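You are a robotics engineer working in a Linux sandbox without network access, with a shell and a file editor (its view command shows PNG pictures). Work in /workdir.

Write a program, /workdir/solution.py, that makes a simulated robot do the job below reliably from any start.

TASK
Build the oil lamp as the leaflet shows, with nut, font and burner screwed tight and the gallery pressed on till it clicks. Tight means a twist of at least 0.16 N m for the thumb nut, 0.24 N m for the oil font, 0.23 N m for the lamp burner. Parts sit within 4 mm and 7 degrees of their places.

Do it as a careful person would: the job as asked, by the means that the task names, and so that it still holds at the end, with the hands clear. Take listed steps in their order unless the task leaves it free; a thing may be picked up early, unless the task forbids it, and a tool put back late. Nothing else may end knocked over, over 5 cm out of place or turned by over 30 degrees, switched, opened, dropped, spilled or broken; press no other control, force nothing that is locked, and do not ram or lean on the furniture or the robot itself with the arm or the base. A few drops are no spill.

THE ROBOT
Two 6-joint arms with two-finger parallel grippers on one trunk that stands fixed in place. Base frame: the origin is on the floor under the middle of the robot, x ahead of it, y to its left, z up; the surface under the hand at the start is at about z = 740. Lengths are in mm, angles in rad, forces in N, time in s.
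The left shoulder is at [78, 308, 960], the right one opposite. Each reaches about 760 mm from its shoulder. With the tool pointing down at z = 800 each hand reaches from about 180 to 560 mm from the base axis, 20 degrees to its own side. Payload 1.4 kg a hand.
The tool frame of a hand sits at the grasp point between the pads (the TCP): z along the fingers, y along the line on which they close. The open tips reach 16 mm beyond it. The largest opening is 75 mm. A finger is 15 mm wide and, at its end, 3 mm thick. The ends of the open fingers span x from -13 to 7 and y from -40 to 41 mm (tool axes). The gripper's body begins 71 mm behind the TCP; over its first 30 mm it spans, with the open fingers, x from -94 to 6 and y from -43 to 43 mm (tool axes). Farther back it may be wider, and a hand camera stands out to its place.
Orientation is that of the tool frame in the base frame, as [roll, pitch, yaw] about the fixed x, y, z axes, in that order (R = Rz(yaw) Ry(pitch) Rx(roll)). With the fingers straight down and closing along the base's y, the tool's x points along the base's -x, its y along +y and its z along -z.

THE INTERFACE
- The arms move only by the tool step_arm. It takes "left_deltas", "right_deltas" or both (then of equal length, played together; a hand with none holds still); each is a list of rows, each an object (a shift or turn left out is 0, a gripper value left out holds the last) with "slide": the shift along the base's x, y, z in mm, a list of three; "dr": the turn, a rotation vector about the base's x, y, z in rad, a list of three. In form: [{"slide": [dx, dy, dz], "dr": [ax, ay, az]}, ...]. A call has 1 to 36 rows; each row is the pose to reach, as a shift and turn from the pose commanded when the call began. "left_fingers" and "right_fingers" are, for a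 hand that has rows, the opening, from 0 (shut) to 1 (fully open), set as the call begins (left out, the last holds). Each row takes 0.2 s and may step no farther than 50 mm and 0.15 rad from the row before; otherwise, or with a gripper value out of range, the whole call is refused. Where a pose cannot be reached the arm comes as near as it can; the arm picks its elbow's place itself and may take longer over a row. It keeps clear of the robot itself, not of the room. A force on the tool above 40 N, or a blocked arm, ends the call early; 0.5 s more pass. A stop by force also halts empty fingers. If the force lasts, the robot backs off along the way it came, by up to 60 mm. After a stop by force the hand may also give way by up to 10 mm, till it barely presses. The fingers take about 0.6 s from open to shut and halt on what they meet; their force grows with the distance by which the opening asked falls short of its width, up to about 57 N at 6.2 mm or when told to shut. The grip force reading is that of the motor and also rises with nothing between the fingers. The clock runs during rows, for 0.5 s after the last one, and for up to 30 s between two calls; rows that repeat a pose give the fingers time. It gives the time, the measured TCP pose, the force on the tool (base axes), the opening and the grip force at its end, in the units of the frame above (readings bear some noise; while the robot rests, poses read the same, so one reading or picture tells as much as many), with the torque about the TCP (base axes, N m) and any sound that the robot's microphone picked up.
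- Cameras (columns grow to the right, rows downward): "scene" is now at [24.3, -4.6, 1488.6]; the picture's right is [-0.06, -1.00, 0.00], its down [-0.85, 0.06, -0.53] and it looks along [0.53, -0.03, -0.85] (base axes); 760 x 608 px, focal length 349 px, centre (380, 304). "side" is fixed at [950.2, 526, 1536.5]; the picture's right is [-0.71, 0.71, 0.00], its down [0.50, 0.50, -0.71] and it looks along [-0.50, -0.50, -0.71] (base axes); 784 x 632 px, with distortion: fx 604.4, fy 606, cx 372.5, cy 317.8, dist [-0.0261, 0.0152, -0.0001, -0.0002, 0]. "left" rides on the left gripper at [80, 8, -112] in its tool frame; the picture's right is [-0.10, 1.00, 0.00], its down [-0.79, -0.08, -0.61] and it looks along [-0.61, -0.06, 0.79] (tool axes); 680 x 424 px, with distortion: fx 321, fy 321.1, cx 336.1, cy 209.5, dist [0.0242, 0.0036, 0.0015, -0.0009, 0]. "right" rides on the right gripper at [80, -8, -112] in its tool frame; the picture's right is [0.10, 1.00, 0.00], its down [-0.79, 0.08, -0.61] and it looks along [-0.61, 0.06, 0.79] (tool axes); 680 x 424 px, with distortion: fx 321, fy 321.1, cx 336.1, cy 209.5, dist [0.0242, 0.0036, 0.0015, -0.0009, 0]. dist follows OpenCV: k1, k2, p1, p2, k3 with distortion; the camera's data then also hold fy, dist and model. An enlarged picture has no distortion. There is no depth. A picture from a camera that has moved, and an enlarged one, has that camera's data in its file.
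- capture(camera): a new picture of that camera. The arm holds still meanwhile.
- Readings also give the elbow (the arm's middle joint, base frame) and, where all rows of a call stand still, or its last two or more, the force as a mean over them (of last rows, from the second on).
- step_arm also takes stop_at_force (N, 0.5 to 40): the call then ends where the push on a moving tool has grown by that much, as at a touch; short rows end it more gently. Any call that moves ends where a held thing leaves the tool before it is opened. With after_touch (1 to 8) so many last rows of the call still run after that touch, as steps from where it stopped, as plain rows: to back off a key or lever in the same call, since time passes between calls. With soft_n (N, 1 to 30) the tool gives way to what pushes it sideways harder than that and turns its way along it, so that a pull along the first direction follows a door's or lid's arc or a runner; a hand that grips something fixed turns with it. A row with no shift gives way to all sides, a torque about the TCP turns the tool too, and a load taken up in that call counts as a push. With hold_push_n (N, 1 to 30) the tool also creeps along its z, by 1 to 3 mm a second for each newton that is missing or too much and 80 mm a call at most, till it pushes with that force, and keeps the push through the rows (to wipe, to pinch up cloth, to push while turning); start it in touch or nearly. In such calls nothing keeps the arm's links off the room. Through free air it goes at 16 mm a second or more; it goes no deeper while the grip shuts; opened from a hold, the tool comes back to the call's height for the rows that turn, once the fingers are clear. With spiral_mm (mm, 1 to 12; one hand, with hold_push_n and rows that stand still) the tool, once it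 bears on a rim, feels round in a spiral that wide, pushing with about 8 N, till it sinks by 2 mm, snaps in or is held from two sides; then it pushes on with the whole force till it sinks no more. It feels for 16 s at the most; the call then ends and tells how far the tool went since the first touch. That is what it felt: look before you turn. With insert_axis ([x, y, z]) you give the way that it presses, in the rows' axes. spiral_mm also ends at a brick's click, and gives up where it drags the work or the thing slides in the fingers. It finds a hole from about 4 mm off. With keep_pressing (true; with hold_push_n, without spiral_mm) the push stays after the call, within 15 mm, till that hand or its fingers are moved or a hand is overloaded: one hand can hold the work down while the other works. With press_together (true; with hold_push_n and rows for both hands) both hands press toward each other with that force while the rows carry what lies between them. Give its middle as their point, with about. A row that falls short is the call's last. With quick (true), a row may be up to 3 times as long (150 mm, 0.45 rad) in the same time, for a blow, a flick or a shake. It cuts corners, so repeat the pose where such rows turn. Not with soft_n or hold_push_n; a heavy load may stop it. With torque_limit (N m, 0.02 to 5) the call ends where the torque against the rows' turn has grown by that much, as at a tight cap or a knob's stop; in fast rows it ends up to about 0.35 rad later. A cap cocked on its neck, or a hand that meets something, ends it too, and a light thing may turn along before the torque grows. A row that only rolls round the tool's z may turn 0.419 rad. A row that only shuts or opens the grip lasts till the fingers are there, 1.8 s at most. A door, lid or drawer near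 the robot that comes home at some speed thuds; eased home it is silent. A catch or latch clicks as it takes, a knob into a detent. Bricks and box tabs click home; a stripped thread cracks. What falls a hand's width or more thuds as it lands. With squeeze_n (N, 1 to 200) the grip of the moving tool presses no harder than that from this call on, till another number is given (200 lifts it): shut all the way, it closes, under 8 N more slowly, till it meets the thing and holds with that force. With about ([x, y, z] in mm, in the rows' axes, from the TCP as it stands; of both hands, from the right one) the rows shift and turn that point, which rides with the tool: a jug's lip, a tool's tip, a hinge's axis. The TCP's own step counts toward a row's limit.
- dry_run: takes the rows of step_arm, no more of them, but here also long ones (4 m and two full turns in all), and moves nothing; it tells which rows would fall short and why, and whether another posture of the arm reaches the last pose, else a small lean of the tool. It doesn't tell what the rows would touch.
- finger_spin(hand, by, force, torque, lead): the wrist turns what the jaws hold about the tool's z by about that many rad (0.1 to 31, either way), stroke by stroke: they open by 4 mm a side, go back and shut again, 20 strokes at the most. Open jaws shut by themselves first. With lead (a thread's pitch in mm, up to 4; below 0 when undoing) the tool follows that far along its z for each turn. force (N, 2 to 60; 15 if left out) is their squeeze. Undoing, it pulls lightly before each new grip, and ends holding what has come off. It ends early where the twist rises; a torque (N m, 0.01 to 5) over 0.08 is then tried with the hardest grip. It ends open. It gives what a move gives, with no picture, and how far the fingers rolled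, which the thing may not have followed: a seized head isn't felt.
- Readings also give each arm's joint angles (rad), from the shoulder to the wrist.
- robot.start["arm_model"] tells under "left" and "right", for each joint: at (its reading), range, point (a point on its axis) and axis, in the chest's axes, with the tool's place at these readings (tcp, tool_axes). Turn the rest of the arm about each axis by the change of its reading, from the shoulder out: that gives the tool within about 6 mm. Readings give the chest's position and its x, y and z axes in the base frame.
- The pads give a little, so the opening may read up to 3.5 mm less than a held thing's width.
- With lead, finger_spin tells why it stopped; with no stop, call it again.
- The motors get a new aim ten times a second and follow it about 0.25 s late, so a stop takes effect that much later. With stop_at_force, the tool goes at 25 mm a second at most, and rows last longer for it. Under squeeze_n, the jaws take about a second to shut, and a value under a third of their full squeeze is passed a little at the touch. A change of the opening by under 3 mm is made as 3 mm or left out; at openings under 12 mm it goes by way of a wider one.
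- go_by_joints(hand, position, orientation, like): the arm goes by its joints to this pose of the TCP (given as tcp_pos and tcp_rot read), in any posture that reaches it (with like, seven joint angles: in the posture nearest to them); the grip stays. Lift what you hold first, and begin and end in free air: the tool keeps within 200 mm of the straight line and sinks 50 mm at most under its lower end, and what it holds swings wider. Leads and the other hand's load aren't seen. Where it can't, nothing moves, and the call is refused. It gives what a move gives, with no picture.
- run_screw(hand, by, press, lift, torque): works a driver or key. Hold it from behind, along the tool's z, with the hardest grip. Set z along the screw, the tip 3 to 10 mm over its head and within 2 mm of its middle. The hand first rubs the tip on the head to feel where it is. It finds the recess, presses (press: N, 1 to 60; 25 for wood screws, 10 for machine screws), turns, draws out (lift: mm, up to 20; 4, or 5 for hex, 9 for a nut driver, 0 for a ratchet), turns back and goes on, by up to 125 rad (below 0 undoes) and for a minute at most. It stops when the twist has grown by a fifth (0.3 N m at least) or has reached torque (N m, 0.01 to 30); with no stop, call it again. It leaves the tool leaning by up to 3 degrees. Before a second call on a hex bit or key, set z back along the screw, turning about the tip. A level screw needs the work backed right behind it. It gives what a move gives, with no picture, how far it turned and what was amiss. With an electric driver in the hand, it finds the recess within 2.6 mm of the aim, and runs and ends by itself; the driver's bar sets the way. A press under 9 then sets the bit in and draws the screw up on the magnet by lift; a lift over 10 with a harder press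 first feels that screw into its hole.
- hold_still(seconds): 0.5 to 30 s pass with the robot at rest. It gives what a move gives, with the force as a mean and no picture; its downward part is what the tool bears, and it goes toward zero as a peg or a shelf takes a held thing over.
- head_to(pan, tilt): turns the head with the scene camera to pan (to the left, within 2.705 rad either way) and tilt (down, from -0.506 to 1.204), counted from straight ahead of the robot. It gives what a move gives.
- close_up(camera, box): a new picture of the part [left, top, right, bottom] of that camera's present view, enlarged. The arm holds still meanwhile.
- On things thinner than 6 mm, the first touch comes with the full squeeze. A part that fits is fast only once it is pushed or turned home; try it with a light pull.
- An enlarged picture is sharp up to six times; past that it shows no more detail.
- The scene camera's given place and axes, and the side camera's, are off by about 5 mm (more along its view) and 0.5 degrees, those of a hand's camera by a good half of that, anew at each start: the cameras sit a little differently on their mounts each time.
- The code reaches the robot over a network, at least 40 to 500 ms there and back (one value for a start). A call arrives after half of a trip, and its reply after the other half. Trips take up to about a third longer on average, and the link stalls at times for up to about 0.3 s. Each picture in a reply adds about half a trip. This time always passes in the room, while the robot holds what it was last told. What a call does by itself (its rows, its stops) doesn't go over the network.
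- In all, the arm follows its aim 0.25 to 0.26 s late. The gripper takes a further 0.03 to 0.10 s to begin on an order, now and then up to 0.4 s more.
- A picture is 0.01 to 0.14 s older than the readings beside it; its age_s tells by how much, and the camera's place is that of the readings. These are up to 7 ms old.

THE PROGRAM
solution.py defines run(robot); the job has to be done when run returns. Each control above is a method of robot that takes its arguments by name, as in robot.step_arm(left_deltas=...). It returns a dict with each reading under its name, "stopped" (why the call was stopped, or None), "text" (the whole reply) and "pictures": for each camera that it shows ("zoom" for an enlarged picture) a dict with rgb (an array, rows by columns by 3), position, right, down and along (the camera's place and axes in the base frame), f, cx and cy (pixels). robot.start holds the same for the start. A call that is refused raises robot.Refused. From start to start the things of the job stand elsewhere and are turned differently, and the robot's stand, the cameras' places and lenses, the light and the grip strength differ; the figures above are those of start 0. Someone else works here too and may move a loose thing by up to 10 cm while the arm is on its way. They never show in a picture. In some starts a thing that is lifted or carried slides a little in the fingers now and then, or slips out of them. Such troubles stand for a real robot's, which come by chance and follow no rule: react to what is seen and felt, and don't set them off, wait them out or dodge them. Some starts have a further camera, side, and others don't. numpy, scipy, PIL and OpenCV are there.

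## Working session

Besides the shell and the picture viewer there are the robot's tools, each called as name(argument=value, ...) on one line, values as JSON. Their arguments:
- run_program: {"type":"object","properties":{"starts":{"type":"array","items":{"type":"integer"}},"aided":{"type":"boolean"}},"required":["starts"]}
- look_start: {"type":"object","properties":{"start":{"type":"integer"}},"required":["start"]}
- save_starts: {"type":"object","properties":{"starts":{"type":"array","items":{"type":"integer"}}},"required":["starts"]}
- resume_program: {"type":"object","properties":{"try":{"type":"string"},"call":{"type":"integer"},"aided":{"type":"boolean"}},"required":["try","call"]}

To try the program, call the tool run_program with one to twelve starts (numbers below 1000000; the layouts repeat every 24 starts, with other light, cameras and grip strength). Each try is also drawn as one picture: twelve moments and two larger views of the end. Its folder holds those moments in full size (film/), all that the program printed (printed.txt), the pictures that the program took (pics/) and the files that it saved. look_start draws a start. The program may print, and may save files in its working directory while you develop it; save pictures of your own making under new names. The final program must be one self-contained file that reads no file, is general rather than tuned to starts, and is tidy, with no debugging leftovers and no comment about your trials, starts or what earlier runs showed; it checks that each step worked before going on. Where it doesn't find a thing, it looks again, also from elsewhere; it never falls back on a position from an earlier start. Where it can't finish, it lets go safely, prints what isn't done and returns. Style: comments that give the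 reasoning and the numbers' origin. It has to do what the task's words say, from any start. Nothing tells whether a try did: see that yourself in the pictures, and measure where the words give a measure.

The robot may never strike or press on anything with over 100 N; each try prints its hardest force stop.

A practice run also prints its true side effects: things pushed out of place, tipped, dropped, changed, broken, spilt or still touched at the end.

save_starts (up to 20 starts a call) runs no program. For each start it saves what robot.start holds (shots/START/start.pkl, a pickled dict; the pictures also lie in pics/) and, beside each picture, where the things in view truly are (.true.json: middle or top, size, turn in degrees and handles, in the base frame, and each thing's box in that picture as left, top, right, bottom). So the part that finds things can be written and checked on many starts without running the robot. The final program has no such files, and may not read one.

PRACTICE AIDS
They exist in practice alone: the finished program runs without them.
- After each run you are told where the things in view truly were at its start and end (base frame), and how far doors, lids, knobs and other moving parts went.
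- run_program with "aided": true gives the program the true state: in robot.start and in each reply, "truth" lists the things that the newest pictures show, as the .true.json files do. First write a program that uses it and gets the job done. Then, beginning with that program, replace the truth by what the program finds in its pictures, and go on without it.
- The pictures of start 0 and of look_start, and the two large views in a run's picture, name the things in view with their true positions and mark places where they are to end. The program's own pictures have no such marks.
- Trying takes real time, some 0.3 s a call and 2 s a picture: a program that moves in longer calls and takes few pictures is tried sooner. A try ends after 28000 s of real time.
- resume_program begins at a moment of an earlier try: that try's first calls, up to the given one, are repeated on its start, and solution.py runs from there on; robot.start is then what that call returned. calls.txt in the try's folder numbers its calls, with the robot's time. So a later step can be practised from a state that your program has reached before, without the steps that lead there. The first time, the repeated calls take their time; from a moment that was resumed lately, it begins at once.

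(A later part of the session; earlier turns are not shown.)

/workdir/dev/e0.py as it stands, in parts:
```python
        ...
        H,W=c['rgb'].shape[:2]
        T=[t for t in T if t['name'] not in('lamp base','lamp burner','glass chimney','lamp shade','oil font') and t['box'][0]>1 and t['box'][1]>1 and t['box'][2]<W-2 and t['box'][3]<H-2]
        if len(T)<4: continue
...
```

```bash
cd /workdir; cat shots/0/pics/000_left.true.json | cut -c1-1500; sed -i "s/if t\['name'\] not in/if 'box' in t and t['name'] not in/" dev/e0.py; python3 dev/e0.py
```

```text
{"time_s": 0.0, "things": [{"name": "lamp base", "centre": [593.0, 67.0, 824.0], "size": [130.0, 130.0, 168.0], "yaw": -72.0, "tilt": 0, "foot_top_z": [740.0, 908.0], "box": [14, 244, 151, 406]}, {"name": "foot dome", "centre": [484.0, 388.0, 750.0], "size": [56.0, 53.0, 20.0], "yaw": -5.0, "tilt": 0, "foot_top_z": [740.0, 760.0], "box": [281, 200, 323, 236]}, {"name": "black ring", "centre": [368.0, 57.0, 747.0], "size": [34.0, 32.0, 14.0], "yaw": 159.0, "tilt": 0, "foot_top_z": [740.0, 754.0], "box": [-16, 143, 1, 172]}, {"name": "lamp stem", "centre": [673.0, 360.0, 759.0], "size": [40.0, 38.0, 38.0], "yaw": -79.0, "tilt": 0, "foot_top_z": [740.0, 778.0], "box": [285, 295, 310, 324]}, {"name": "brass ring", "centre": [289.0, 294.0, 746.0], "size": [28.0, 27.0, 12.0], "yaw": 173.0, "tilt": 0, "foot_top_z": [740.0, 752.0], "box": [161, 51, 197, 86]}, {"name": "glass bead", "centre": [266.0, 27.0, 752.0], "size": [38.0, 36.0, 24.0], "yaw": 69.0, "tilt": 0, "foot_top_z": [740.0, 764.0]}, {"name": "brass cup", "centre": [349.0, -230.0, 747.0], "size": [50.0, 48.0, 15.0], "yaw": -121.0, "tilt": 0, "foot_top_z": [740.0, 755.0]}, {"name": "shade holder", "centre": [561.0, -246.0, 753.0], "size": [126.0, 126.0, 26.0], "yaw":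 46.0, "tilt": 0, "foot_top_z": [740.0, 766.0]}, {"name": "round wick", "centre": [516.0, 305.0, 752.0], "size": [18.0, 17.0, 24.0], "yaw": -45.0, "tilt": 0, "foot_top_z": [740.0, 764.0]}, {"name": "flame spreader", "centre": [684.0, -103.0, 754.0], "size": [18.
0 scene 11 raw 4.8 rot deg [ 0.6  -0.05 -0.16] t [ 9.19 -3.24 -5.82] med 0.27 349.2 380.0 304.0 None
0 left 5 raw 32.6 rot deg [ 1.3  -2.51  3.32] t [-4.76 -5.02 -4.26] med 0.25 321.0 336.1 209.5 [ 0.02  0.    0.   -0.    0.  ]
0 right 5 raw 14.4 rot deg [-1.66  0.37  2.01] t [ 3.62 -6.53 -1.76] med 0.18 321.0 336.1 209.5 [ 0.02  0.    0.   -0.    0.  ]
1 scene 10 raw 2.9 rot deg [-0.21 -0.37  0.13] t [-7.29  1.15 -1.49] med 0.6 367.3 380.0 304.0 None
1 left 7 raw 18.9 rot deg [-1.47  2.09 -0.21] t [ 8.36 -3.21  0.22] med 0.37 321.0 336.1 209.5 [ 0.02  0.    0.   -0.    0.  ]
1 right 7 raw 15.9 rot deg [ 2.38  2.24 -0.54] t [ 1.68 -7.72  9.03] med 0.14 321.0 336.1 209.5 [ 0.02  0.    0.   -0.    0.  ]
2 scene 10 raw 19.4 rot deg [0.65 0.59 0.11] t [ 9.1  -8.45  0.06] med 0.32 331.1 380.0 304.0 None
2 left 9 raw 9.8 rot deg [ 1.14  0.22 -1.11] t [ 3.57 -1.2   0.81] med 0.66 321.0 336.1 209.5 [ 0.02  0.    0.   -0.    0.  ]
2 right 6 raw 34.2 rot deg [ 0.98  2.77 -5.17] t [-0.26 -3.15  7.51] med 0.25 321.0 336.1 209.5 [ 0.02  0.    0.   -0.    0.  ]
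3 scene 9 raw 21.4 rot deg [ 0.2   0.42 -0.03] t [ 10.02   3.97 -17.05] med 0.35 295.3 380.0 304.0 None
3 left 9 raw 23.5 rot deg [1.8  1.18 1.25] t [ 5.03 -4.04 -3.86] med 0.63 321.0 336.1 209.5 [ 0.02  0.    0.   -0.    0.  ]
3 right 7 raw 29.9 rot deg [-4.46  4.56  1.02] t [14.01  7.08 12.57] med 1.21 321.0 336.1 209.5 [ 0.02  0.    0.   -0.    0.  ]
4 scene 10 raw 4.9 rot deg [-0.65 -0.6  -0.23] t [-4.65  3.71 -7.17] med 0.23 319.2 380.0 304.0 None
4 left 8 raw 15.4 rot deg [ 3.1   1.46 -1.53] t [ 7.18 -4.32  2.85] med 0.38 321.0 336.1 209.5 [ 0.02  0.    0.   -0.    0.  ]
4 right 9 raw 19.4 rot deg [0.55 2.98 2.25] t [ 10.78 -14.75  -1.56] med 0.95 321.0 336.1 209.5 [ 0.02  0.    0.   -0.    0.  ]
5 scene 11 raw 18.9 rot deg [-0.49  0.25 -0.67] t [-5.59  1.54  9.51] med 0.28 365.8 380.0 304.0 None
5 left 5 raw 17.0 rot deg [ 0.55 -1.49  0.7 ] t [-0.33  1.87 -3.65] med 0.18 321.0 336.1 209.5 [ 0.02  0.    0.   -0.    0.  ]
5 right 7 raw 7.9 rot deg [ 0.94  1.52 -1.71] t [ 6.03 -5.82 -2.84] med 0.13 321.0 336.1 209.5 [ 0.02  0.    0.   -0.    0.  ]
6 scene 10 raw 5.6 rot deg [ 0.39 -0.58  0.07] t [-9.42 -4.83 -0.63] med 0.47 355.8 380.0 304.0 None
6 left 5 raw 22.1 rot deg [ 2.96 -2.39 -0.8 ] t [-2.5  -5.34 -3.84] med 0.44 321.0 336.1 209.5 [ 0.02  0.    0.   -0.    0.  ]
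6 right 5 raw 6.8 rot deg [1.6  0.63 0.47] t [ 1.7  -8.1   0.84] med 0.27 321.0 336.1 209.5 [ 0.02  0.    0.   -0.    0.  ]
7 scene 11 raw 17.5 rot deg [ 0.97 -0.13  0.16] t [ -0.99 -10.19   3.57] med 0.18 337.1 380.0 304.0 None
7 left 5 raw 1.5 rot deg [0.47 0.31 0.47] t [-1.68 -5.88  5.2 ] med 0.41 321.0 336.1 209.5 [ 0.02  0.    0.   -0.    0.  ]
7 right 9 raw 47.9 rot deg [-1.52  2.31 -2.55] t [ 8.73 -6.2   5.34] med 0.44 321.0 336.1 209.5 [ 0.02  0.    0.   -0.    0.  ]
8 scene 11 raw 4.5 rot deg [ 0.04  0.43 -0.1 ] t [ 6.57 -8.34 -0.09] med 0.28 285.7 380.0 304.0 None
8 left 4 raw 15.7 rot deg [ 2.24 -0.91 -0.64] t [ -8.31  -2.   -10.15] med 0.49 321.0 336.1 209.5 [ 0.02  0.    0.   -0.    0.  ]
8 right 6 raw 36.1 rot deg [ 2.9  -0.97 -1.55] t [-0.67 -2.6  -6.66] med 0.46 321.0 336.1 209.5 [ 0.02  0.    0.   -0.    0.  ]
9 scene 11 raw 4.0 rot deg [0.4  0.75 0.04] t [ 2.56 -4.85  5.83] med 0.24 386.9 380.0 304.0 None
9 left 8 raw 17.7 rot deg [-2.22 -2.6   1.24] t [ -6.7    0.94 -10.63] med 0.56 321.0 336.1 209.5 [ 0.02  0.    0.   -0.    0.  ]
10 scene 11 raw 11.5 rot deg [-0.53 -0.4  -0.86] t [-1.68 13.28 -2.16] med 0.2 302.4 380.0 304.0 None
10 left 6 raw 10.9 rot deg [ 0.2   0.49 -0.29] t [ 2.95 -7.74 -3.11] med 0.39 321.0 336.1 209.5 [ 0.02  0.    0.   -0.    0.  ]
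10 right 4 raw 15.5 rot deg [-4.13  2.11 -0.09] t [ 7.08 19.48 14.89] med 0.6 321.0 336.1 209.5 [ 0.02  0.    0.   -0.    0.  ]
11 scene 9 raw 8.0 rot deg [-1.66  0.08 -0.54] t [-8.66 19.3   5.81] med 0.51 299.6 380.0 304.0 None
11 left 11 raw 27.4 rot deg [ 1.48  1.67 -4.83] t [10.71  5.96  6.2 ] med 0.57 321.0 336.1 209.5 [ 0.02  0.    0.   -0.    0.  ]
11 right 9 raw 15.8 rot deg [ 1.23 -1.95  0.75] t [-0.66  0.45 -4.82] med 1.09 321.0 336.1 209.5 [ 0.02  0.    0.   -0.    0.  ]
left [  79.46    7.52 -111.2 ] [[-0.0992, 0.9951, -0.0002], [-0.7878, -0.0786, -0.6108], [-0.6079, -0.0606, 0.7917]] [-0.2  0.1  0.1] [-0.  0.  0.  0. -0.  0. -0.]
right [  80.38   -7.36 -111.01] [[0.0961, 0.9954, -0.0006], [-0.7879, 0.0756, -0.6112], [-0.6083, 0.0591, 0.7915]] [-0.2  0.  -0.2] [-0.  0.  0. -0. -0.  0.  0.]
left [  79.64    8.84 -111.11] [[-0.0973, 0.9953, 0.0017], [-0.7868, -0.076, -0.6126], [-0.6094, -0.061, 0.7904]] [-0.1  0.4 -0. ] [-0. -0.  0. -0.  0. -0.  0.]
right [  80.5    -8.17 -111.19] [[0.0976, 0.9953, 0.0017], [-0.787, 0.0782, -0.6119], [-0.6091, 0.0584, 0.7908]] [0.  0.2 0. ] [-0. -0.  0. -0. -0. -0.  0.]
left [  79.98    8.42 -111.17] [[-0.0998, 0.995, -0.0005], [-0.7865, -0.0791, -0.6126], [-0.6095, -0.0607, 0.7905]] [-0.1  0.1 -0.1] [-0. -0.  0.  0.  0.  0. -0.]
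right [  80.26   -8.28 -110.82] [[0.0953, 0.9955, -0.0002], [-0.7868, 0.0752, -0.6126], [-0.6098, 0.0586, 0.7904]] [ 0.1  0.3 -0.2] [-0.  0.  0. -0.  0. -0. -0.]
```

```bash
cd /workdir; cat > dev/e1.py <<'EOF'
import pickle,numpy as np
np.set_printoptions(precision=3,suppress=True,linewidth=160)
rows=[]
for s in range(12):
    d=pickle.load(open(f'/workdir/shots/{s}/start.pkl','rb'))
    for h in ('left','right'):
        m=d['arm_model'][h]; P=np.array(m['point']); A=np.array(m['axis']); R=np.array(m['tool_axes']).T; t=np.array(m['tcp'])
        # W: intersection of axis 5 and 6
        x=np.linalg.lstsq(np.c_[A[5],-A[6]],P[6]-P[5],rcond=None)[0]; W=P[5]+x[0]*A[5]
        rows.append(np.r_[np.linalg.norm((P[1]-P[0])[:2]),np.linalg.norm(P[3]-P[1]),np.linalg.norm(P[4]-P[3]),np.linalg.norm(W-P[4]),R.T@(W-t),R.T@A[6]*(1 if h=='right' else -1),
           m['at'][1]+m['at'][3]-np.arctan2(np.linalg.norm((P[4]-P[3])[:2]),(P[4]-P[3])[2])])
rows=np.array(rows); print(rows[0::2].mean(0),rows[1::2].mean(0),rows.std(0),sep='\n')
EOF
python3 dev/e1.py
```

```text
[  20.014  263.999  252.246   74.005  -44.014   -0.004 -166.303    0.      -0.       1.       0.24 ]
[  20.017  263.993  252.249   73.985  -44.008   -0.012 -166.303    0.      -0.       1.       0.24 ]
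[0.025 0.029 0.036 0.04  0.039 0.047 0.037 0.    0.    0.    0.   ]
```

```bash
cd /workdir; cat > dev/kin.py <<'EOF'
import numpy as np
from scipy.spatial.transform import Rotation
np.set_printoptions(precision=2,suppress=True,linewidth=170)
SIDE={'left':1,'right':-1}
def rot(v): return Rotation.from_rotvec(v).as_matrix()
def logr(R): return Rotation.from_matrix(R).as_rotvec()
def rx(a): c,s=np.cos(a),np.sin(a); return np.array([[1,0,0],[0,c,-s],[0,s,c]])
def ry(a): c,s=np.cos(a),np.sin(a); return np.array([[c,0,s],[0,1,0],[-s,0,c]])
def rz(a): c,s=np.cos(a),np.sin(a); return np.array([[c,-s,0],[s,c,0],[0,0,1]])
def pose(R,p):
    T=np.eye(4); T[:3,:3]=R; T[:3,3]=p; return T
def inv(T): return pose(T[:3,:3].T,-T[:3,:3].T@T[:3,3])
WRIST=np.array([-44.,0,-166.3]); FORE=np.hypot(245,60); BEND=np.arctan2(60,245)
LO=np.array([-2.58,-1.536,0.035,-1.536,-1.536,-2.059]); HI=np.array([2.58,2.059,3.054,1.536,1.536,2.059])
def fk(h,q,full=False):
    Z=rz(q[0]); p0=np.array([60,300*SIDE[h],960.]); p1=p0+Z@[20,0,0]
    p2=p1+Z@ry(q[1])@[0,0,264]; p3=p2+Z@ry(q[1]+q[2])@[-60,0,245]
    R3=Z@ry(q[1]+q[2]+q[3]); p4=p3+R3@[0,0,74]; R=R3@rx(q[4])@rz(q[5])
    T=pose(R,p4-R@WRIST)
    if full: return T,np.array([p0,p1,p2,p3,p4,p4]),np.array([[0,0,1],Z[:,1],Z[:,1],Z[:,1],R3[:,0],R[:,2]])
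    return T
def ik(h,T):
    R=T[:3,:3]; W=T[:3,3]+R@WRIST-[60,300*SIDE[h],960.]
    q0=np.arctan2(W[1],W[0]); M=rz(-q0)@R
    q4=np.arcsin(np.clip(-M[1,2],-1,1)); ph=np.arctan2(M[0,2],M[2,2])%(2*np.pi); q5=np.arctan2(M[1,0],M[1,1])
    a=np.hypot(W[0],W[1])-20-74*np.sin(ph); b=W[2]-74*np.cos(ph)
    c=(a*a+b*b-264**2-FORE**2)/(2*264*FORE)
    if abs(c)>1: return None
    e=np.arccos(c); q1=np.arctan2(a,b)-np.arctan2(FORE*np.sin(e),264+FORE*c)
    return np.array([q0,q1,e+BEND,ph-q1-e-BEND,q4,q5])
def ok(q,m=0.04): return q is not None and (q>LO+m).all() and (q<HI-m).all() and q[2]>BEND+0.15
def read(r,h): return pose(Rotation.from_euler('xyz',r[h+'_tcp_rot']).as_matrix(),r[h+'_tcp_pos'])
def readq(r,h):
    j=np.array(r[h+'_joint angles']); s=-SIDE[h]
    return np.array([s*j[0],j[1],j[3],j[4],s*(j[5]-np.pi/2),s*j[6]])
def strip(r): return {k:v for k,v in r.items() if k!='text'}
class Arm:
    def __init__(s,robot,h): s.robot=robot; s.h=h; s.cmd=read(robot.start,h); s.r=robot.start
    def rows(s,Ts): return [{'slide':(T[:3,3]-s.cmd[:3,3]).tolist(),'dr':logr(T[:3,:3]@s.cmd[:3,:3].T).tolist()} for T in Ts]
    def send(s,Ts,**kw):
        for i in range(0,len(Ts),36):
            c=Ts[i:i+36]; s.r=s.robot.step_arm(**{s.h+'_deltas':s.rows(c)},**kw); s.cmd=c[-1]
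            if s.r['stopped']: print('STOP',s.r['stopped'])
        return s.r
    def line(s,T,v=35,w=0.12,**kw):
        d=T[:3,3]-s.cmd[:3,3]; a=logr(T[:3,:3]@s.cmd[:3,:3].T); n=max(1,int(np.ceil(max(np.linalg.norm(d)/v,np.linalg.norm(a)/w))))
        return s.send([pose(rot(a*t)@s.cmd[:3,:3],s.cmd[:3,3]+d*t) for t in np.arange(1,n+1)/n],**kw)
    def joints(s,q,v=35,w=0.12,**kw):
        q0=ik(s.h,s.cmd); n=1
        while True:
            Ts=[fk(s.h,q0+(q-q0)*t) for t in np.arange(n+1)/n]
            if all(np.linalg.norm(a[:3,3]-b[:3,3])<v and np.linalg.norm(logr(a[:3,:3]@b[:3,:3].T))<w for a,b in zip(Ts,Ts[1:])): break
            n+=1
        return s.send(Ts[1:],**kw)
EOF
cat > solution.py <<'EOF'
import sys,pickle,time; sys.path.insert(0,'/workdir/dev')
from kin import *
def run(robot):
    L=Arm(robot,'left'); R=Arm(robot,'right'); log=[]; t0=time.time()
    print(readq(robot.start,'left')-ik('left',L.cmd),readq(robot.start,'right')-ik('right',R.cmd))
    rng=np.random.default_rng(1)
    park=lambda A: A.joints(np.array([0.9*SIDE[A.h],0.0,1.8,1.3,0,0]))
    park(L); park(R)
    log.append(('scene',None,strip(robot.capture(camera='scene'))))
    for A in (L,R):
        h=A.h
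        A.line(pose(ry(np.pi),[380,200*SIDE[h],960]))
        for ax in range(3):
            for st in [1]*8+[-1]*12+[1]*4:
                T=A.cmd.copy(); T[ax,3]+=st*0.7; r=A.line(T); log.append(('hyst',h,A.cmd,strip(r)))
        n=0
        while n<36:
            p=np.array([rng.uniform(280,560),SIDE[h]*rng.uniform(-20,430)+40,rng.uniform(945,1040)])
            yaw=np.arctan2(p[1]-300*SIDE[h],p[0]-60)
            Rm=rz(yaw)@ry(np.pi-rng.uniform(-0.1,0.6))@rx(rng.uniform(-.4,.4))@rz(rng.uniform(-1.9,1.9))
            T=pose(Rm,p); q=ik(h,T)
            if not ok(q,0.08): continue
            c=T@[80,0,-112,1]; a=Rm@[-.61,0,.79]
            if a[2]>-0.5: continue
            g=c[:3]+a*(740-c[2])/a[2]; g=(g+np.array([c[0],c[1],740]))/2
            if not(330<g[0]<620 and -300<g[1]<380): continue
            q0=ik(h,A.cmd)
            if min(fk(h,q0+(q-q0)*t)[2,3] for t in np.linspace(0,1,10))<938: continue
            A.joints(q); r=robot.capture(camera=h); log.append(('cal',h,A.cmd,strip(r),strip(A.r))); n+=1
        park(A)
        print(time.time()-t0)
    pickle.dump(log,open('log.pkl','wb'))
EOF
```

```text
(no output)
```

run_program(starts=[0,4], aided=true)

```text
start 0: the program ran to its end; ended at 389 s after 295 calls; force stops 0; side effects: none; picture: runs/005_start0/film.png
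truly, at the start (base frame, mm): lamp base middle [593.0, 67.0, 824.0], turned -72.0 degrees; foot dome middle [484.0, 388.0, 750.0], turned -5.0 degrees; black ring middle [368.0, 57.0, 747.0], turned 159.0 degrees; lamp stem middle [673.0, 360.0, 759.0], turned -79.0 degrees; brass ring middle [289.0, 294.0, 746.0], turned 173.0 degrees; glass bead middle [266.0, 27.0, 752.0], turned 69.0 degrees; brass cup middle [349.0, -230.0, 747.0], turned -121.0 degrees; shade holder middle [561.0, -246.0, 753.0], turned 46.0 degrees; round wick middle [516.0, 305.0, 752.0], turned -45.0 degrees; flame spreader middle [684.0, -103.0, 754.0], turned 172.0 degrees; glass chimney middle [302.0, 386.0, 796.0], turned -102.0 degrees; lamp shade middle [613.0, 248.0, 778.0], turned 103.0 degrees; shade crown middle [320.0, -426.0, 749.0], turned 124.0 degrees; thumb nut middle [378.0, 348.0, 746.0], turned 137.0 degrees; oil font middle [415.0, 194.0, 776.0], turned -20.0 degrees; lamp burner middle [420.0, -327.0, 760.0], turned -121.0 degrees
truly, at the end (base frame, mm): lamp base middle [593.0, 67.0, 824.0], turned -72.0 degrees; foot dome middle [484.0, 388.0, 750.0], turned -5.0 degrees; black ring middle [368.0, 57.0, 747.0], turned 159.0 degrees; lamp stem middle [673.0, 360.0, 759.0], turned -79.0 degrees; brass ring middle [289.0, 294.0, 746.0], turned 173.0 degrees; glass bead middle [266.0, 27.0, 752.0], turned 69.0 degrees; brass cup middle [349.0, -230.0, 747.0], turned -121.0 degrees; shade holder middle [561.0, -246.0, 753.0], turned 46.0 degrees; round wick middle [516.0, 305.0, 752.0], turned -45.0 degrees; flame spreader middle [684.0, -103.0, 754.0], turned 172.0 degrees; glass chimney middle [302.0, 386.0, 796.0], turned -102.0 degrees; lamp shade middle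 [613.0, 248.0, 778.0], turned 103.0 degrees; shade crown middle [320.0, -426.0, 749.0], turned 124.0 degrees; thumb nut middle [378.0, 348.0, 746.0], turned 137.0 degrees; oil font middle [415.0, 194.0, 776.0], turned -20.0 degrees; lamp burner middle [420.0, -327.0, 760.0], turned -121.0 degrees
[-0. -0. -0.  0.  0.  0.] [ 0.  0.  0.  0. -0. -0.]
205.0088014602661
403.726758480072

start 4: the program ran to its end; ended at 445 s after 295 calls; force stops 0; side effects: none; picture: runs/005_start4/film.png
truly, at the start (base frame, mm): lamp base middle [541.0, 111.0, 824.0], turned -172.0 degrees; foot dome middle [381.0, 343.0, 750.0], turned -178.0 degrees; black ring middle [614.0, -63.0, 747.0], turned 58.0 degrees; lamp stem middle [362.0, 509.0, 759.0], turned -30.0 degrees; brass ring middle [280.0, 77.0, 746.0], turned 40.0 degrees; glass bead middle [480.0, 252.0, 752.0], turned -21.0 degrees; brass cup middle [290.0, 203.0, 747.0], turned 29.0 degrees; shade holder middle [589.0, -193.0, 753.0], turned -83.0 degrees; round wick middle [437.0, 395.0, 752.0], turned 3.0 degrees; flame spreader middle [693.0, 116.0, 754.0], turned 129.0 degrees; glass chimney middle [521.0, 379.0, 796.0], turned -131.0 degrees; lamp shade middle [670.0, 494.0, 778.0], turned 92.0 degrees; shade crown middle [317.0, -280.0, 749.0], turned 56.0 degrees; thumb nut middle [367.0, 169.0, 746.0], turned 55.0 degrees; oil font middle [568.0, 254.0, 776.0], turned 106.0 degrees; lamp burner middle [372.0, 70.0, 760.0], turned 6.0 degrees
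truly, at the end (base frame, mm): lamp base middle [541.0, 111.0, 824.0], turned -172.0 degrees; foot dome middle [381.0, 343.0, 750.0], turned -178.0 degrees; black ring middle [614.0, -63.0, 747.0], turned 58.0 degrees; lamp stem middle [362.0, 509.0, 759.0], turned -30.0 degrees; brass ring middle [280.0, 77.0, 746.0], turned 40.0 degrees; glass bead middle [480.0, 252.0, 752.0], turned -21.0 degrees; brass cup middle [290.0, 203.0, 747.0], turned 29.0 degrees; shade holder middle [589.0, -193.0, 753.0], turned -83.0 degrees; round wick middle [437.0, 395.0, 752.0], turned 3.0 degrees; flame spreader middle [693.0, 116.0, 754.0], turned 129.0 degrees; glass chimney middle [521.0, 379.0, 796.0], turned -131.0 degrees; lamp shade middle [670.0, 494.0, 778.0], turned 92.0 degrees; shade crown middle [317.0, -280.0, 749.0], turned 56.0 degrees; thumb nut middle [367.0, 169.0, 746.0], turned 55.0 degrees; oil font middle [568.0, 254.0, 776.0], turned 106.0 degrees; lamp burner middle [372.0, 70.0, 760.0], turned 6.0 degrees
[ 0. -0.  0.  0.  0.  0.] [ 0.  0. -0. -0. -0. -0.]
250.2585048675537
439.84606647491455
```

```bash
cd /workdir; cat > dev/e2.py <<'EOF'
import sys,pickle; sys.path.insert(0,'/workdir/dev')
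from kin import *
np.set_printoptions(precision=1)
log=pickle.load(open('/workdir/runs/005_start0/log.pkl','rb'))
k=0
for e in log:
    if e[0]=='hyst' and e[1]=='left':
        h=e[1];T=read(e[3],h); k+=1
        if k<50 and (k<25 or k%2):print(e[2][:3,3],T[:3,3]-e[2][:3,3],1000*(ik(h,T)-ik(h,e[2])),e[3][h+'_force'])
k=0
for e in log:
    if e[0]=='cal' and e[1]=='left':
        h=e[1];T=read(e[3],h); k+=1
        if k<20: print(T[:3,3]-e[2][:3,3],1000*(ik(h,T)-ik(h,e[2])),T[:3,3]-read(e[4],h)[:3,3],e[3][h+'_force'],np.sign(ik(h,e[2])-q).astype(int) if k>1 else '')
        q=ik(h,e[2])
EOF
python3 dev/e2.py; df -h /workdir | tail -1; du -sh runs/005_start0
```

```text
[380.7 200.  960. ] [0.  0.7 0.4] [ 3.6 -3.8  3.5 -2.6  2.9 -1. ] [-1.8, 0.5, -1.3]
[381.4 200.  960. ] [-0.7  0.7  0.4] [ 3.1 -6.6  7.5 -3.7  2.9 -1.5] [-1.5, 1.2, -1.4]
[382.1 200.  960. ] [-0.5  0.6 -0.2] [ 3.  -5.7  8.6 -5.8  2.9 -1.6] [-2.5, 0.9, -1.1]
[382.8 200.  960. ] [-0.4  0.8  0.4] [ 3.6 -5.6  6.  -3.3  2.9 -1. ] [-2.9, 1.7, -0.6]
[383.5 200.  960. ] [-0.4  0.1  0.7] [ 1.7 -4.8  3.7 -1.8  2.9 -1.9] [-2.6, 0.5, -1.7]
[384.2 200.  960. ] [-0.1  0.8  0.4] [ 3.8 -4.4  4.3 -2.8  2.9 -0.8] [-2.5, 0.3, -1.1]
[384.9 200.  960. ] [-0.2  0.5  1.1] [ 2.9 -4.4  1.7 -0.1  2.9 -1.7] [-2.5, 1.3, -1.0]
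[385.6 200.  960. ] [-0.4  0.5  0.6] [ 3.  -3.3  2.4 -0.   3.5 -1.6] [-2.2, 0.2, -0.9]
[384.9 200.  960. ] [0.3 0.5 0.6] [ 3.5 -0.5 -1.7  1.2  3.5 -1.1] [-1.5, 0.3, -1.7]
[384.2 200.  960. ] [0.7 0.4 0.6] [ 3.5  1.2 -4.1  2.   3.5 -1.1] [1.2, -0.3, 0.3]
[383.5 200.  960. ] [1.4 0.4 0.6] [ 4.   4.  -8.1  3.2  3.5 -0.6] [1.5, 0.2, 0.5]
[382.8 200.  960. ] [ 1.2  0.5 -0.5] [ 3.5  6.6 -6.9  2.8  2.3 -0.1] [1.3, -0.8, -0.3]
[382.1 200.  960. ] [ 0.   0.2 -1.9] [ 1.2  6.6 -0.7  1.   1.3 -0.3] [-5.1, 2.8, -2.3]
[381.4 200.  960. ] [ 0.9  0.5 -1.6] [ 2.9  9.8 -6.4  3.5  1.3 -0.7] [0.1, -0.5, -0.2]
[380.7 200.  960. ] [ 1.2  0.6 -1.2] [ 4.   8.4 -6.3  2.3  2.9  0.4] [2.6, 0.2, 0.2]
[380. 200. 960.] [ 0.4  0.6 -1.8] [ 2.9  9.6 -5.   4.1  2.   1.3] [2.5, -0.1, 1.3]
[379.3 200.  960. ] [ 0.7  0.8 -1.1] [ 4.2  8.1 -6.   4.1  3.4  2.6] [3.1, -0.8, 1.2]
[378.6 200.  960. ] [ 1.3  0.9 -1.2] [ 4.9 10.4 -8.8  4.7  3.4  3.3] [1.8, -0.5, 0.6]
[377.9 200.  960. ] [ 0.9  0.7 -0.5] [ 3.9  7.1 -7.2  4.5  2.9  2.3] [4.2, -0.9, -1.2]
[377.2 200.  960. ] [ 1.6  0.9 -1.3] [  5.1  11.6 -10.    4.7   3.4   3.5] [2.3, -0.2, 1.1]
[377.9 200.  960. ] [ 0.9  0.9 -1.3] [ 4.6  8.8 -6.1  3.6  3.4  3. ] [2.6, -0.6, 0.9]
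[378.6 200.  960. ] [ 0.2  0.8 -1.3] [ 3.9  6.2 -2.3  2.5  3.4  2.3] [2.3, -0.3, 0.5]
[379.3 200.  960. ] [-0.4  0.9 -1.3] [2.8 4.2 0.4 2.3 1.3 1.2] [-0.8, 0.5, -1.1]
[380. 200. 960.] [-0.9  0.5 -0.6] [2.1 0.2 3.  1.2 2.9 0.5] [-4.3, 2.5, -2.9]
[380.  200.7 960. ] [-0.2  0.9 -0.9] [3.8 2.5 1.  1.  2.9 0.2] [-0.8, 0.4, -1.0]
[380.  202.1 960. ] [-0.2 -0.1 -0.6] [ 1.3  3.5 -1.7  2.6  2.8 -2.3] [0.0, -0.5, -0.6]
[380.  203.5 960. ] [-0.1 -1.1 -0.6] [-1.2  5.  -3.8  3.2  2.8 -4.8] [0.8, -1.4, 0.7]
[380.  204.9 960. ] [ 0.1 -1.5 -0.7] [-2.1  6.2 -5.1  3.3  2.8 -5.7] [1.8, -0.5, 0.7]
[380.  204.9 960. ] [ 0.3 -0.6 -0.8] [ 0.1  6.2 -4.7  2.9  2.8 -1.5] [1.7, 0.3, -0.3]
[380.  203.5 960. ] [ 0.2  0.2 -0.6] [ 1.8  5.  -3.8  3.3  2.8  2.4] [0.7, 0.2, -0.5]
[380.  202.1 960. ] [ 0.   0.7 -0.6] [ 2.9  3.7 -2.   2.7  2.8  4.5] [1.0, 0.5, -1.0]
[380.  200.7 960. ] [ 0.   1.9 -0.5] [ 6.   2.4 -0.5  2.6  2.8  6.6] [1.2, -0.3, -0.7]
[380.  199.3 960. ] [ 0.3  1.8 -0.1] [ 5.8  0.7 -0.3  1.1  2.1  5.4] [-0.3, 0.7, -0.6]
[380.  197.9 960. ] [-0.4  1.4 -0.3] [ 4.2 -1.7  3.9 -0.7  2.1  3.8] [-1.8, 1.3, -0.9]
[380.  197.9 960. ] [ 0.   2.4 -0.1] [ 7.4 -1.3  2.6  0.2  2.1  3.8] [-6.0, 0.9, -2.4]
[380.  199.3 960. ] [-0.2  0.6  0. ] [ 2.5 -0.   0.4  1.1  2.1  0.9] [0.4, 0.3, -0.3]
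[380.  200.  960.7] [-0.4 -0.2 -0.3] [ 1.   1.7 -0.5  2.   3.6 -0.6] [-4.3, 1.3, -2.9]
/dev/vda        252G  1.7G   80G   3% /
99M	runs/005_start0Traceback (most recent call last):
  File "/workdir/dev/e2.py", line 13, in <module>
    h=e[1];T=read(e[3],h); k+=1
             ~~~~^^^^^^^^
  File "/workdir/dev/kin.py", line 32, in read
    def read(r,h): return pose(Rotation.from_euler('xyz',r[h+'_tcp_rot']).as_matrix(),r[h+'_tcp_pos'])
                                                         ~^^^^^^^^^^^^^^
KeyError: 'left_tcp_rot'
```

```bash
cd /workdir; cat > dev/e2.py <<'EOF'
import sys,pickle; sys.path.insert(0,'/workdir/dev')
from kin import *
np.set_printoptions(precision=1)
log=pickle.load(open('/workdir/runs/005_start0/log.pkl','rb'))
k=0
for e in log:
    if e[0]=='cal' and e[1]=='left':
        h=e[1];T=read(e[4],h); k+=1
        c=e[3]['pictures'][h]; C=pose(np.array([c['right'],c['down'],c['along']]).T,c['position'])
        if k<16: print(T[:3,3]-e[2][:3,3],1000*(ik(h,T)-ik(h,e[2])),(inv(T)@C)[:3,3],e[4][h+'_force'],np.sign(ik(h,e[2])-q).astype(int) if k>1 else '')
        q=ik(h,e[2])
print(e[3].keys())
from PIL import Image
o=Image.new('RGB',(1360,848))
for i,e in enumerate([e for e in log if e[0]=='cal'][:4]): o.paste(Image.fromarray(e[3]['pictures'][e[1]]['rgb']),((i%2)*680,(i//2)*424))
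o.save('/workdir/pics/a.png')
EOF
python3 dev/e2.py
```

```text
[ 1.2  0.9 -1.2] [ 2.9  5.1 -2.6 -0.2 -1.  -6.4] [  80.9    8.  -110.9] [6.0, -3.4, 2.3] 
[-1.6 -1.5  0.3] [-3.8 -4.6  5.2 -0.8  3.7  3.2] [  79.5    8.4 -111. ] [-4.2, 1.7, -2.6] [ 1  1 -1  1 -1 -1]
[ 1.9 -1.2  1.2] [ -3.    7.2 -11.5   5.7   3.   -0.3] [  79.6    7.9 -110.9] [2.8, -1.2, 2.8] [ 1 -1  1 -1 -1 -1]
[0.4 2.7 1. ] [ 5.8 -5.8  3.5  2.   0.2  6.5] [  79.9    7.2 -111. ] [2.6, -1.1, 1.9] [-1  1 -1  1  1 -1]
[-0.7 -1.   0.1] [-1.2 -1.2  0.7  2.3  3.1 -2.5] [  80.     7.5 -111.1] [-2.5, -3.5, -1.5] [ 1 -1  1 -1 -1  1]
[-1.2  0.5 -0.1] [ 2.  -6.2  6.8 -2.3  6.2 -1.3] [  79.3    8.1 -110.8] [-4.4, 6.4, -2.9] [-1  1 -1  1 -1  1]
[-1.3  0.   0.6] [-2.1 -6.   7.5 -2.5 -6.8 -3.8] [  79.4    8.  -111.4] [-8.1, -0.5, -4.5] [ 1  1 -1 -1  1  1]
[ 0.2  0.6 -2.1] [ 2.3  6.  -0.9  0.2  1.8  0. ] [  80.3    7.4 -111.1] [4.6, 0.8, 1.6] [-1 -1  1 -1 -1 -1]
[0.3 1.  0.7] [  2.4   3.1  -5.9   5.3  -2.  -11.2] [  79.9    8.3 -110.8] [1.1, -1.3, 0.9] [-1 -1  1 -1  1  1]
[-1.7  0.9  0.9] [-1.4 -7.1  8.4 -0.4 -7.9  3.6] [  80.     8.2 -111.4] [-7.2, 0.4, -5.9] [ 1  1 -1  1  1 -1]
[ 0.4 -0.  -1.3] [-2.8  5.4 -3.5  0.9 -4.7  4.9] [  79.6    7.6 -110.8] [3.6, -0.8, -0.8] [ 1 -1  1 -1  1 -1]
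[ 0.1  0.8 -2.3] [ 4.8  5.   3.8 -1.1  4.2 -2.5] [  79.6    8.2 -111.2] [-1.9, 1.9, -2.7] [-1 -1 -1  1 -1  1]
[-0.1 -1.9  0.9] [-4.7  3.6 -6.8  6.   4.1  1.9] [  79.8    7.1 -110.8] [-2.2, 1.0, -0.3] [ 1 -1  1 -1 -1 -1]
[-0.1  0.3 -0.9] [ 3.4 -2.2  5.8 -5.2  3.8 -2.9] [  80.     7.  -111.1] [-2.8, 3.4, -2.4] [-1  1 -1  1 -1  1]
[-0.   2.5 -0.9] [ 3.4 -5.5  8.  -1.9 -5.9  0.7] [  79.9    7.4 -111. ] [-3.5, 3.4, -3.6] [-1  1 -1  1  1 -1]
dict_keys(['stopped', 'taken', 'truth', 'pictures'])
```

View /workdir/pics/a.png

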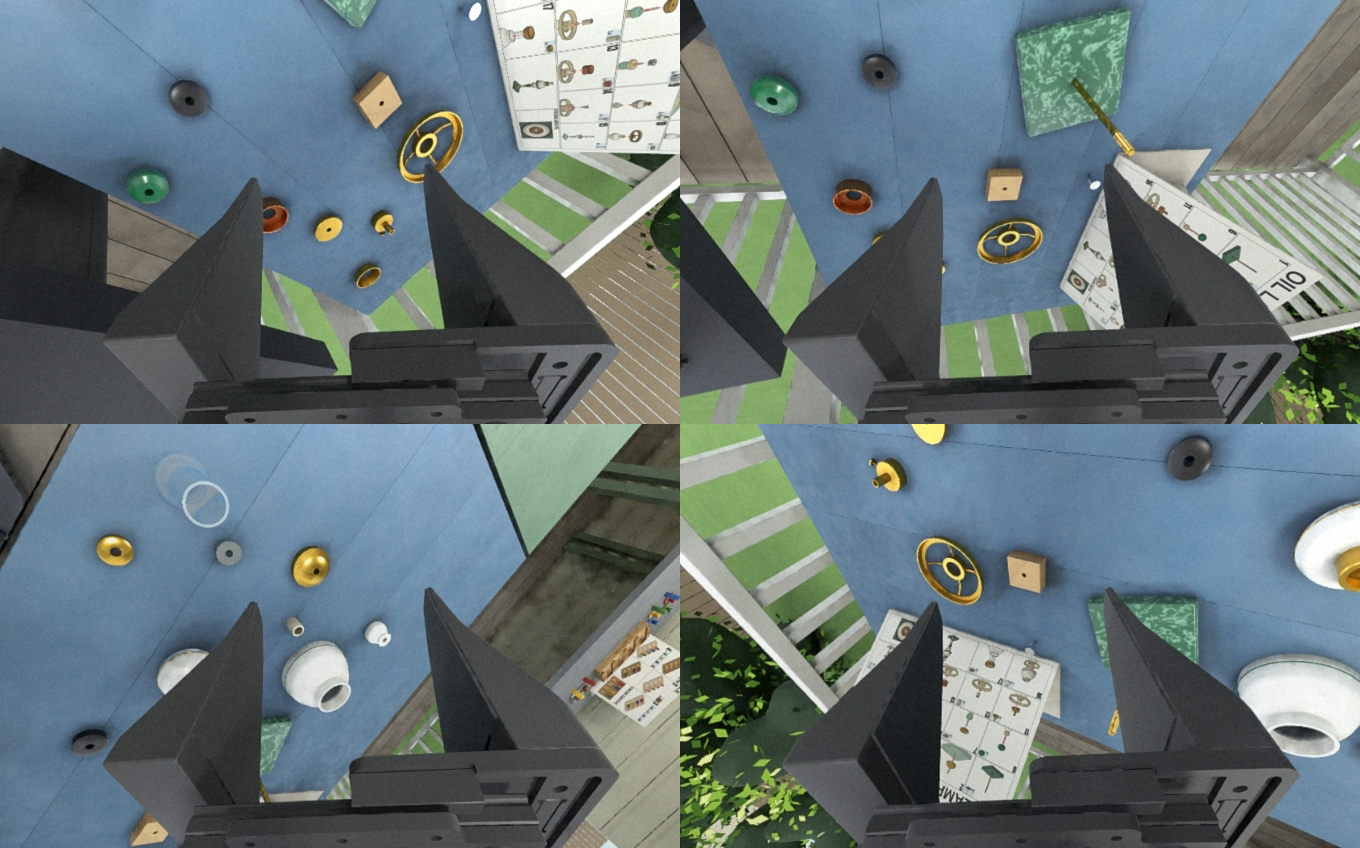

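```bash
cd /workdir; python3 -c "
from PIL import Image
o=Image.new('RGB',(1600,760))
for i in range(8): o.paste(Image.open(f'shots/{4+i}/pics/000_side.png').crop((0,100,784,632)).resize((400,380),Image.LANCZOS),((i%4)*400,(i//4)*380))
o.save('pics/a.png')
"
```

```text
(no output)
```

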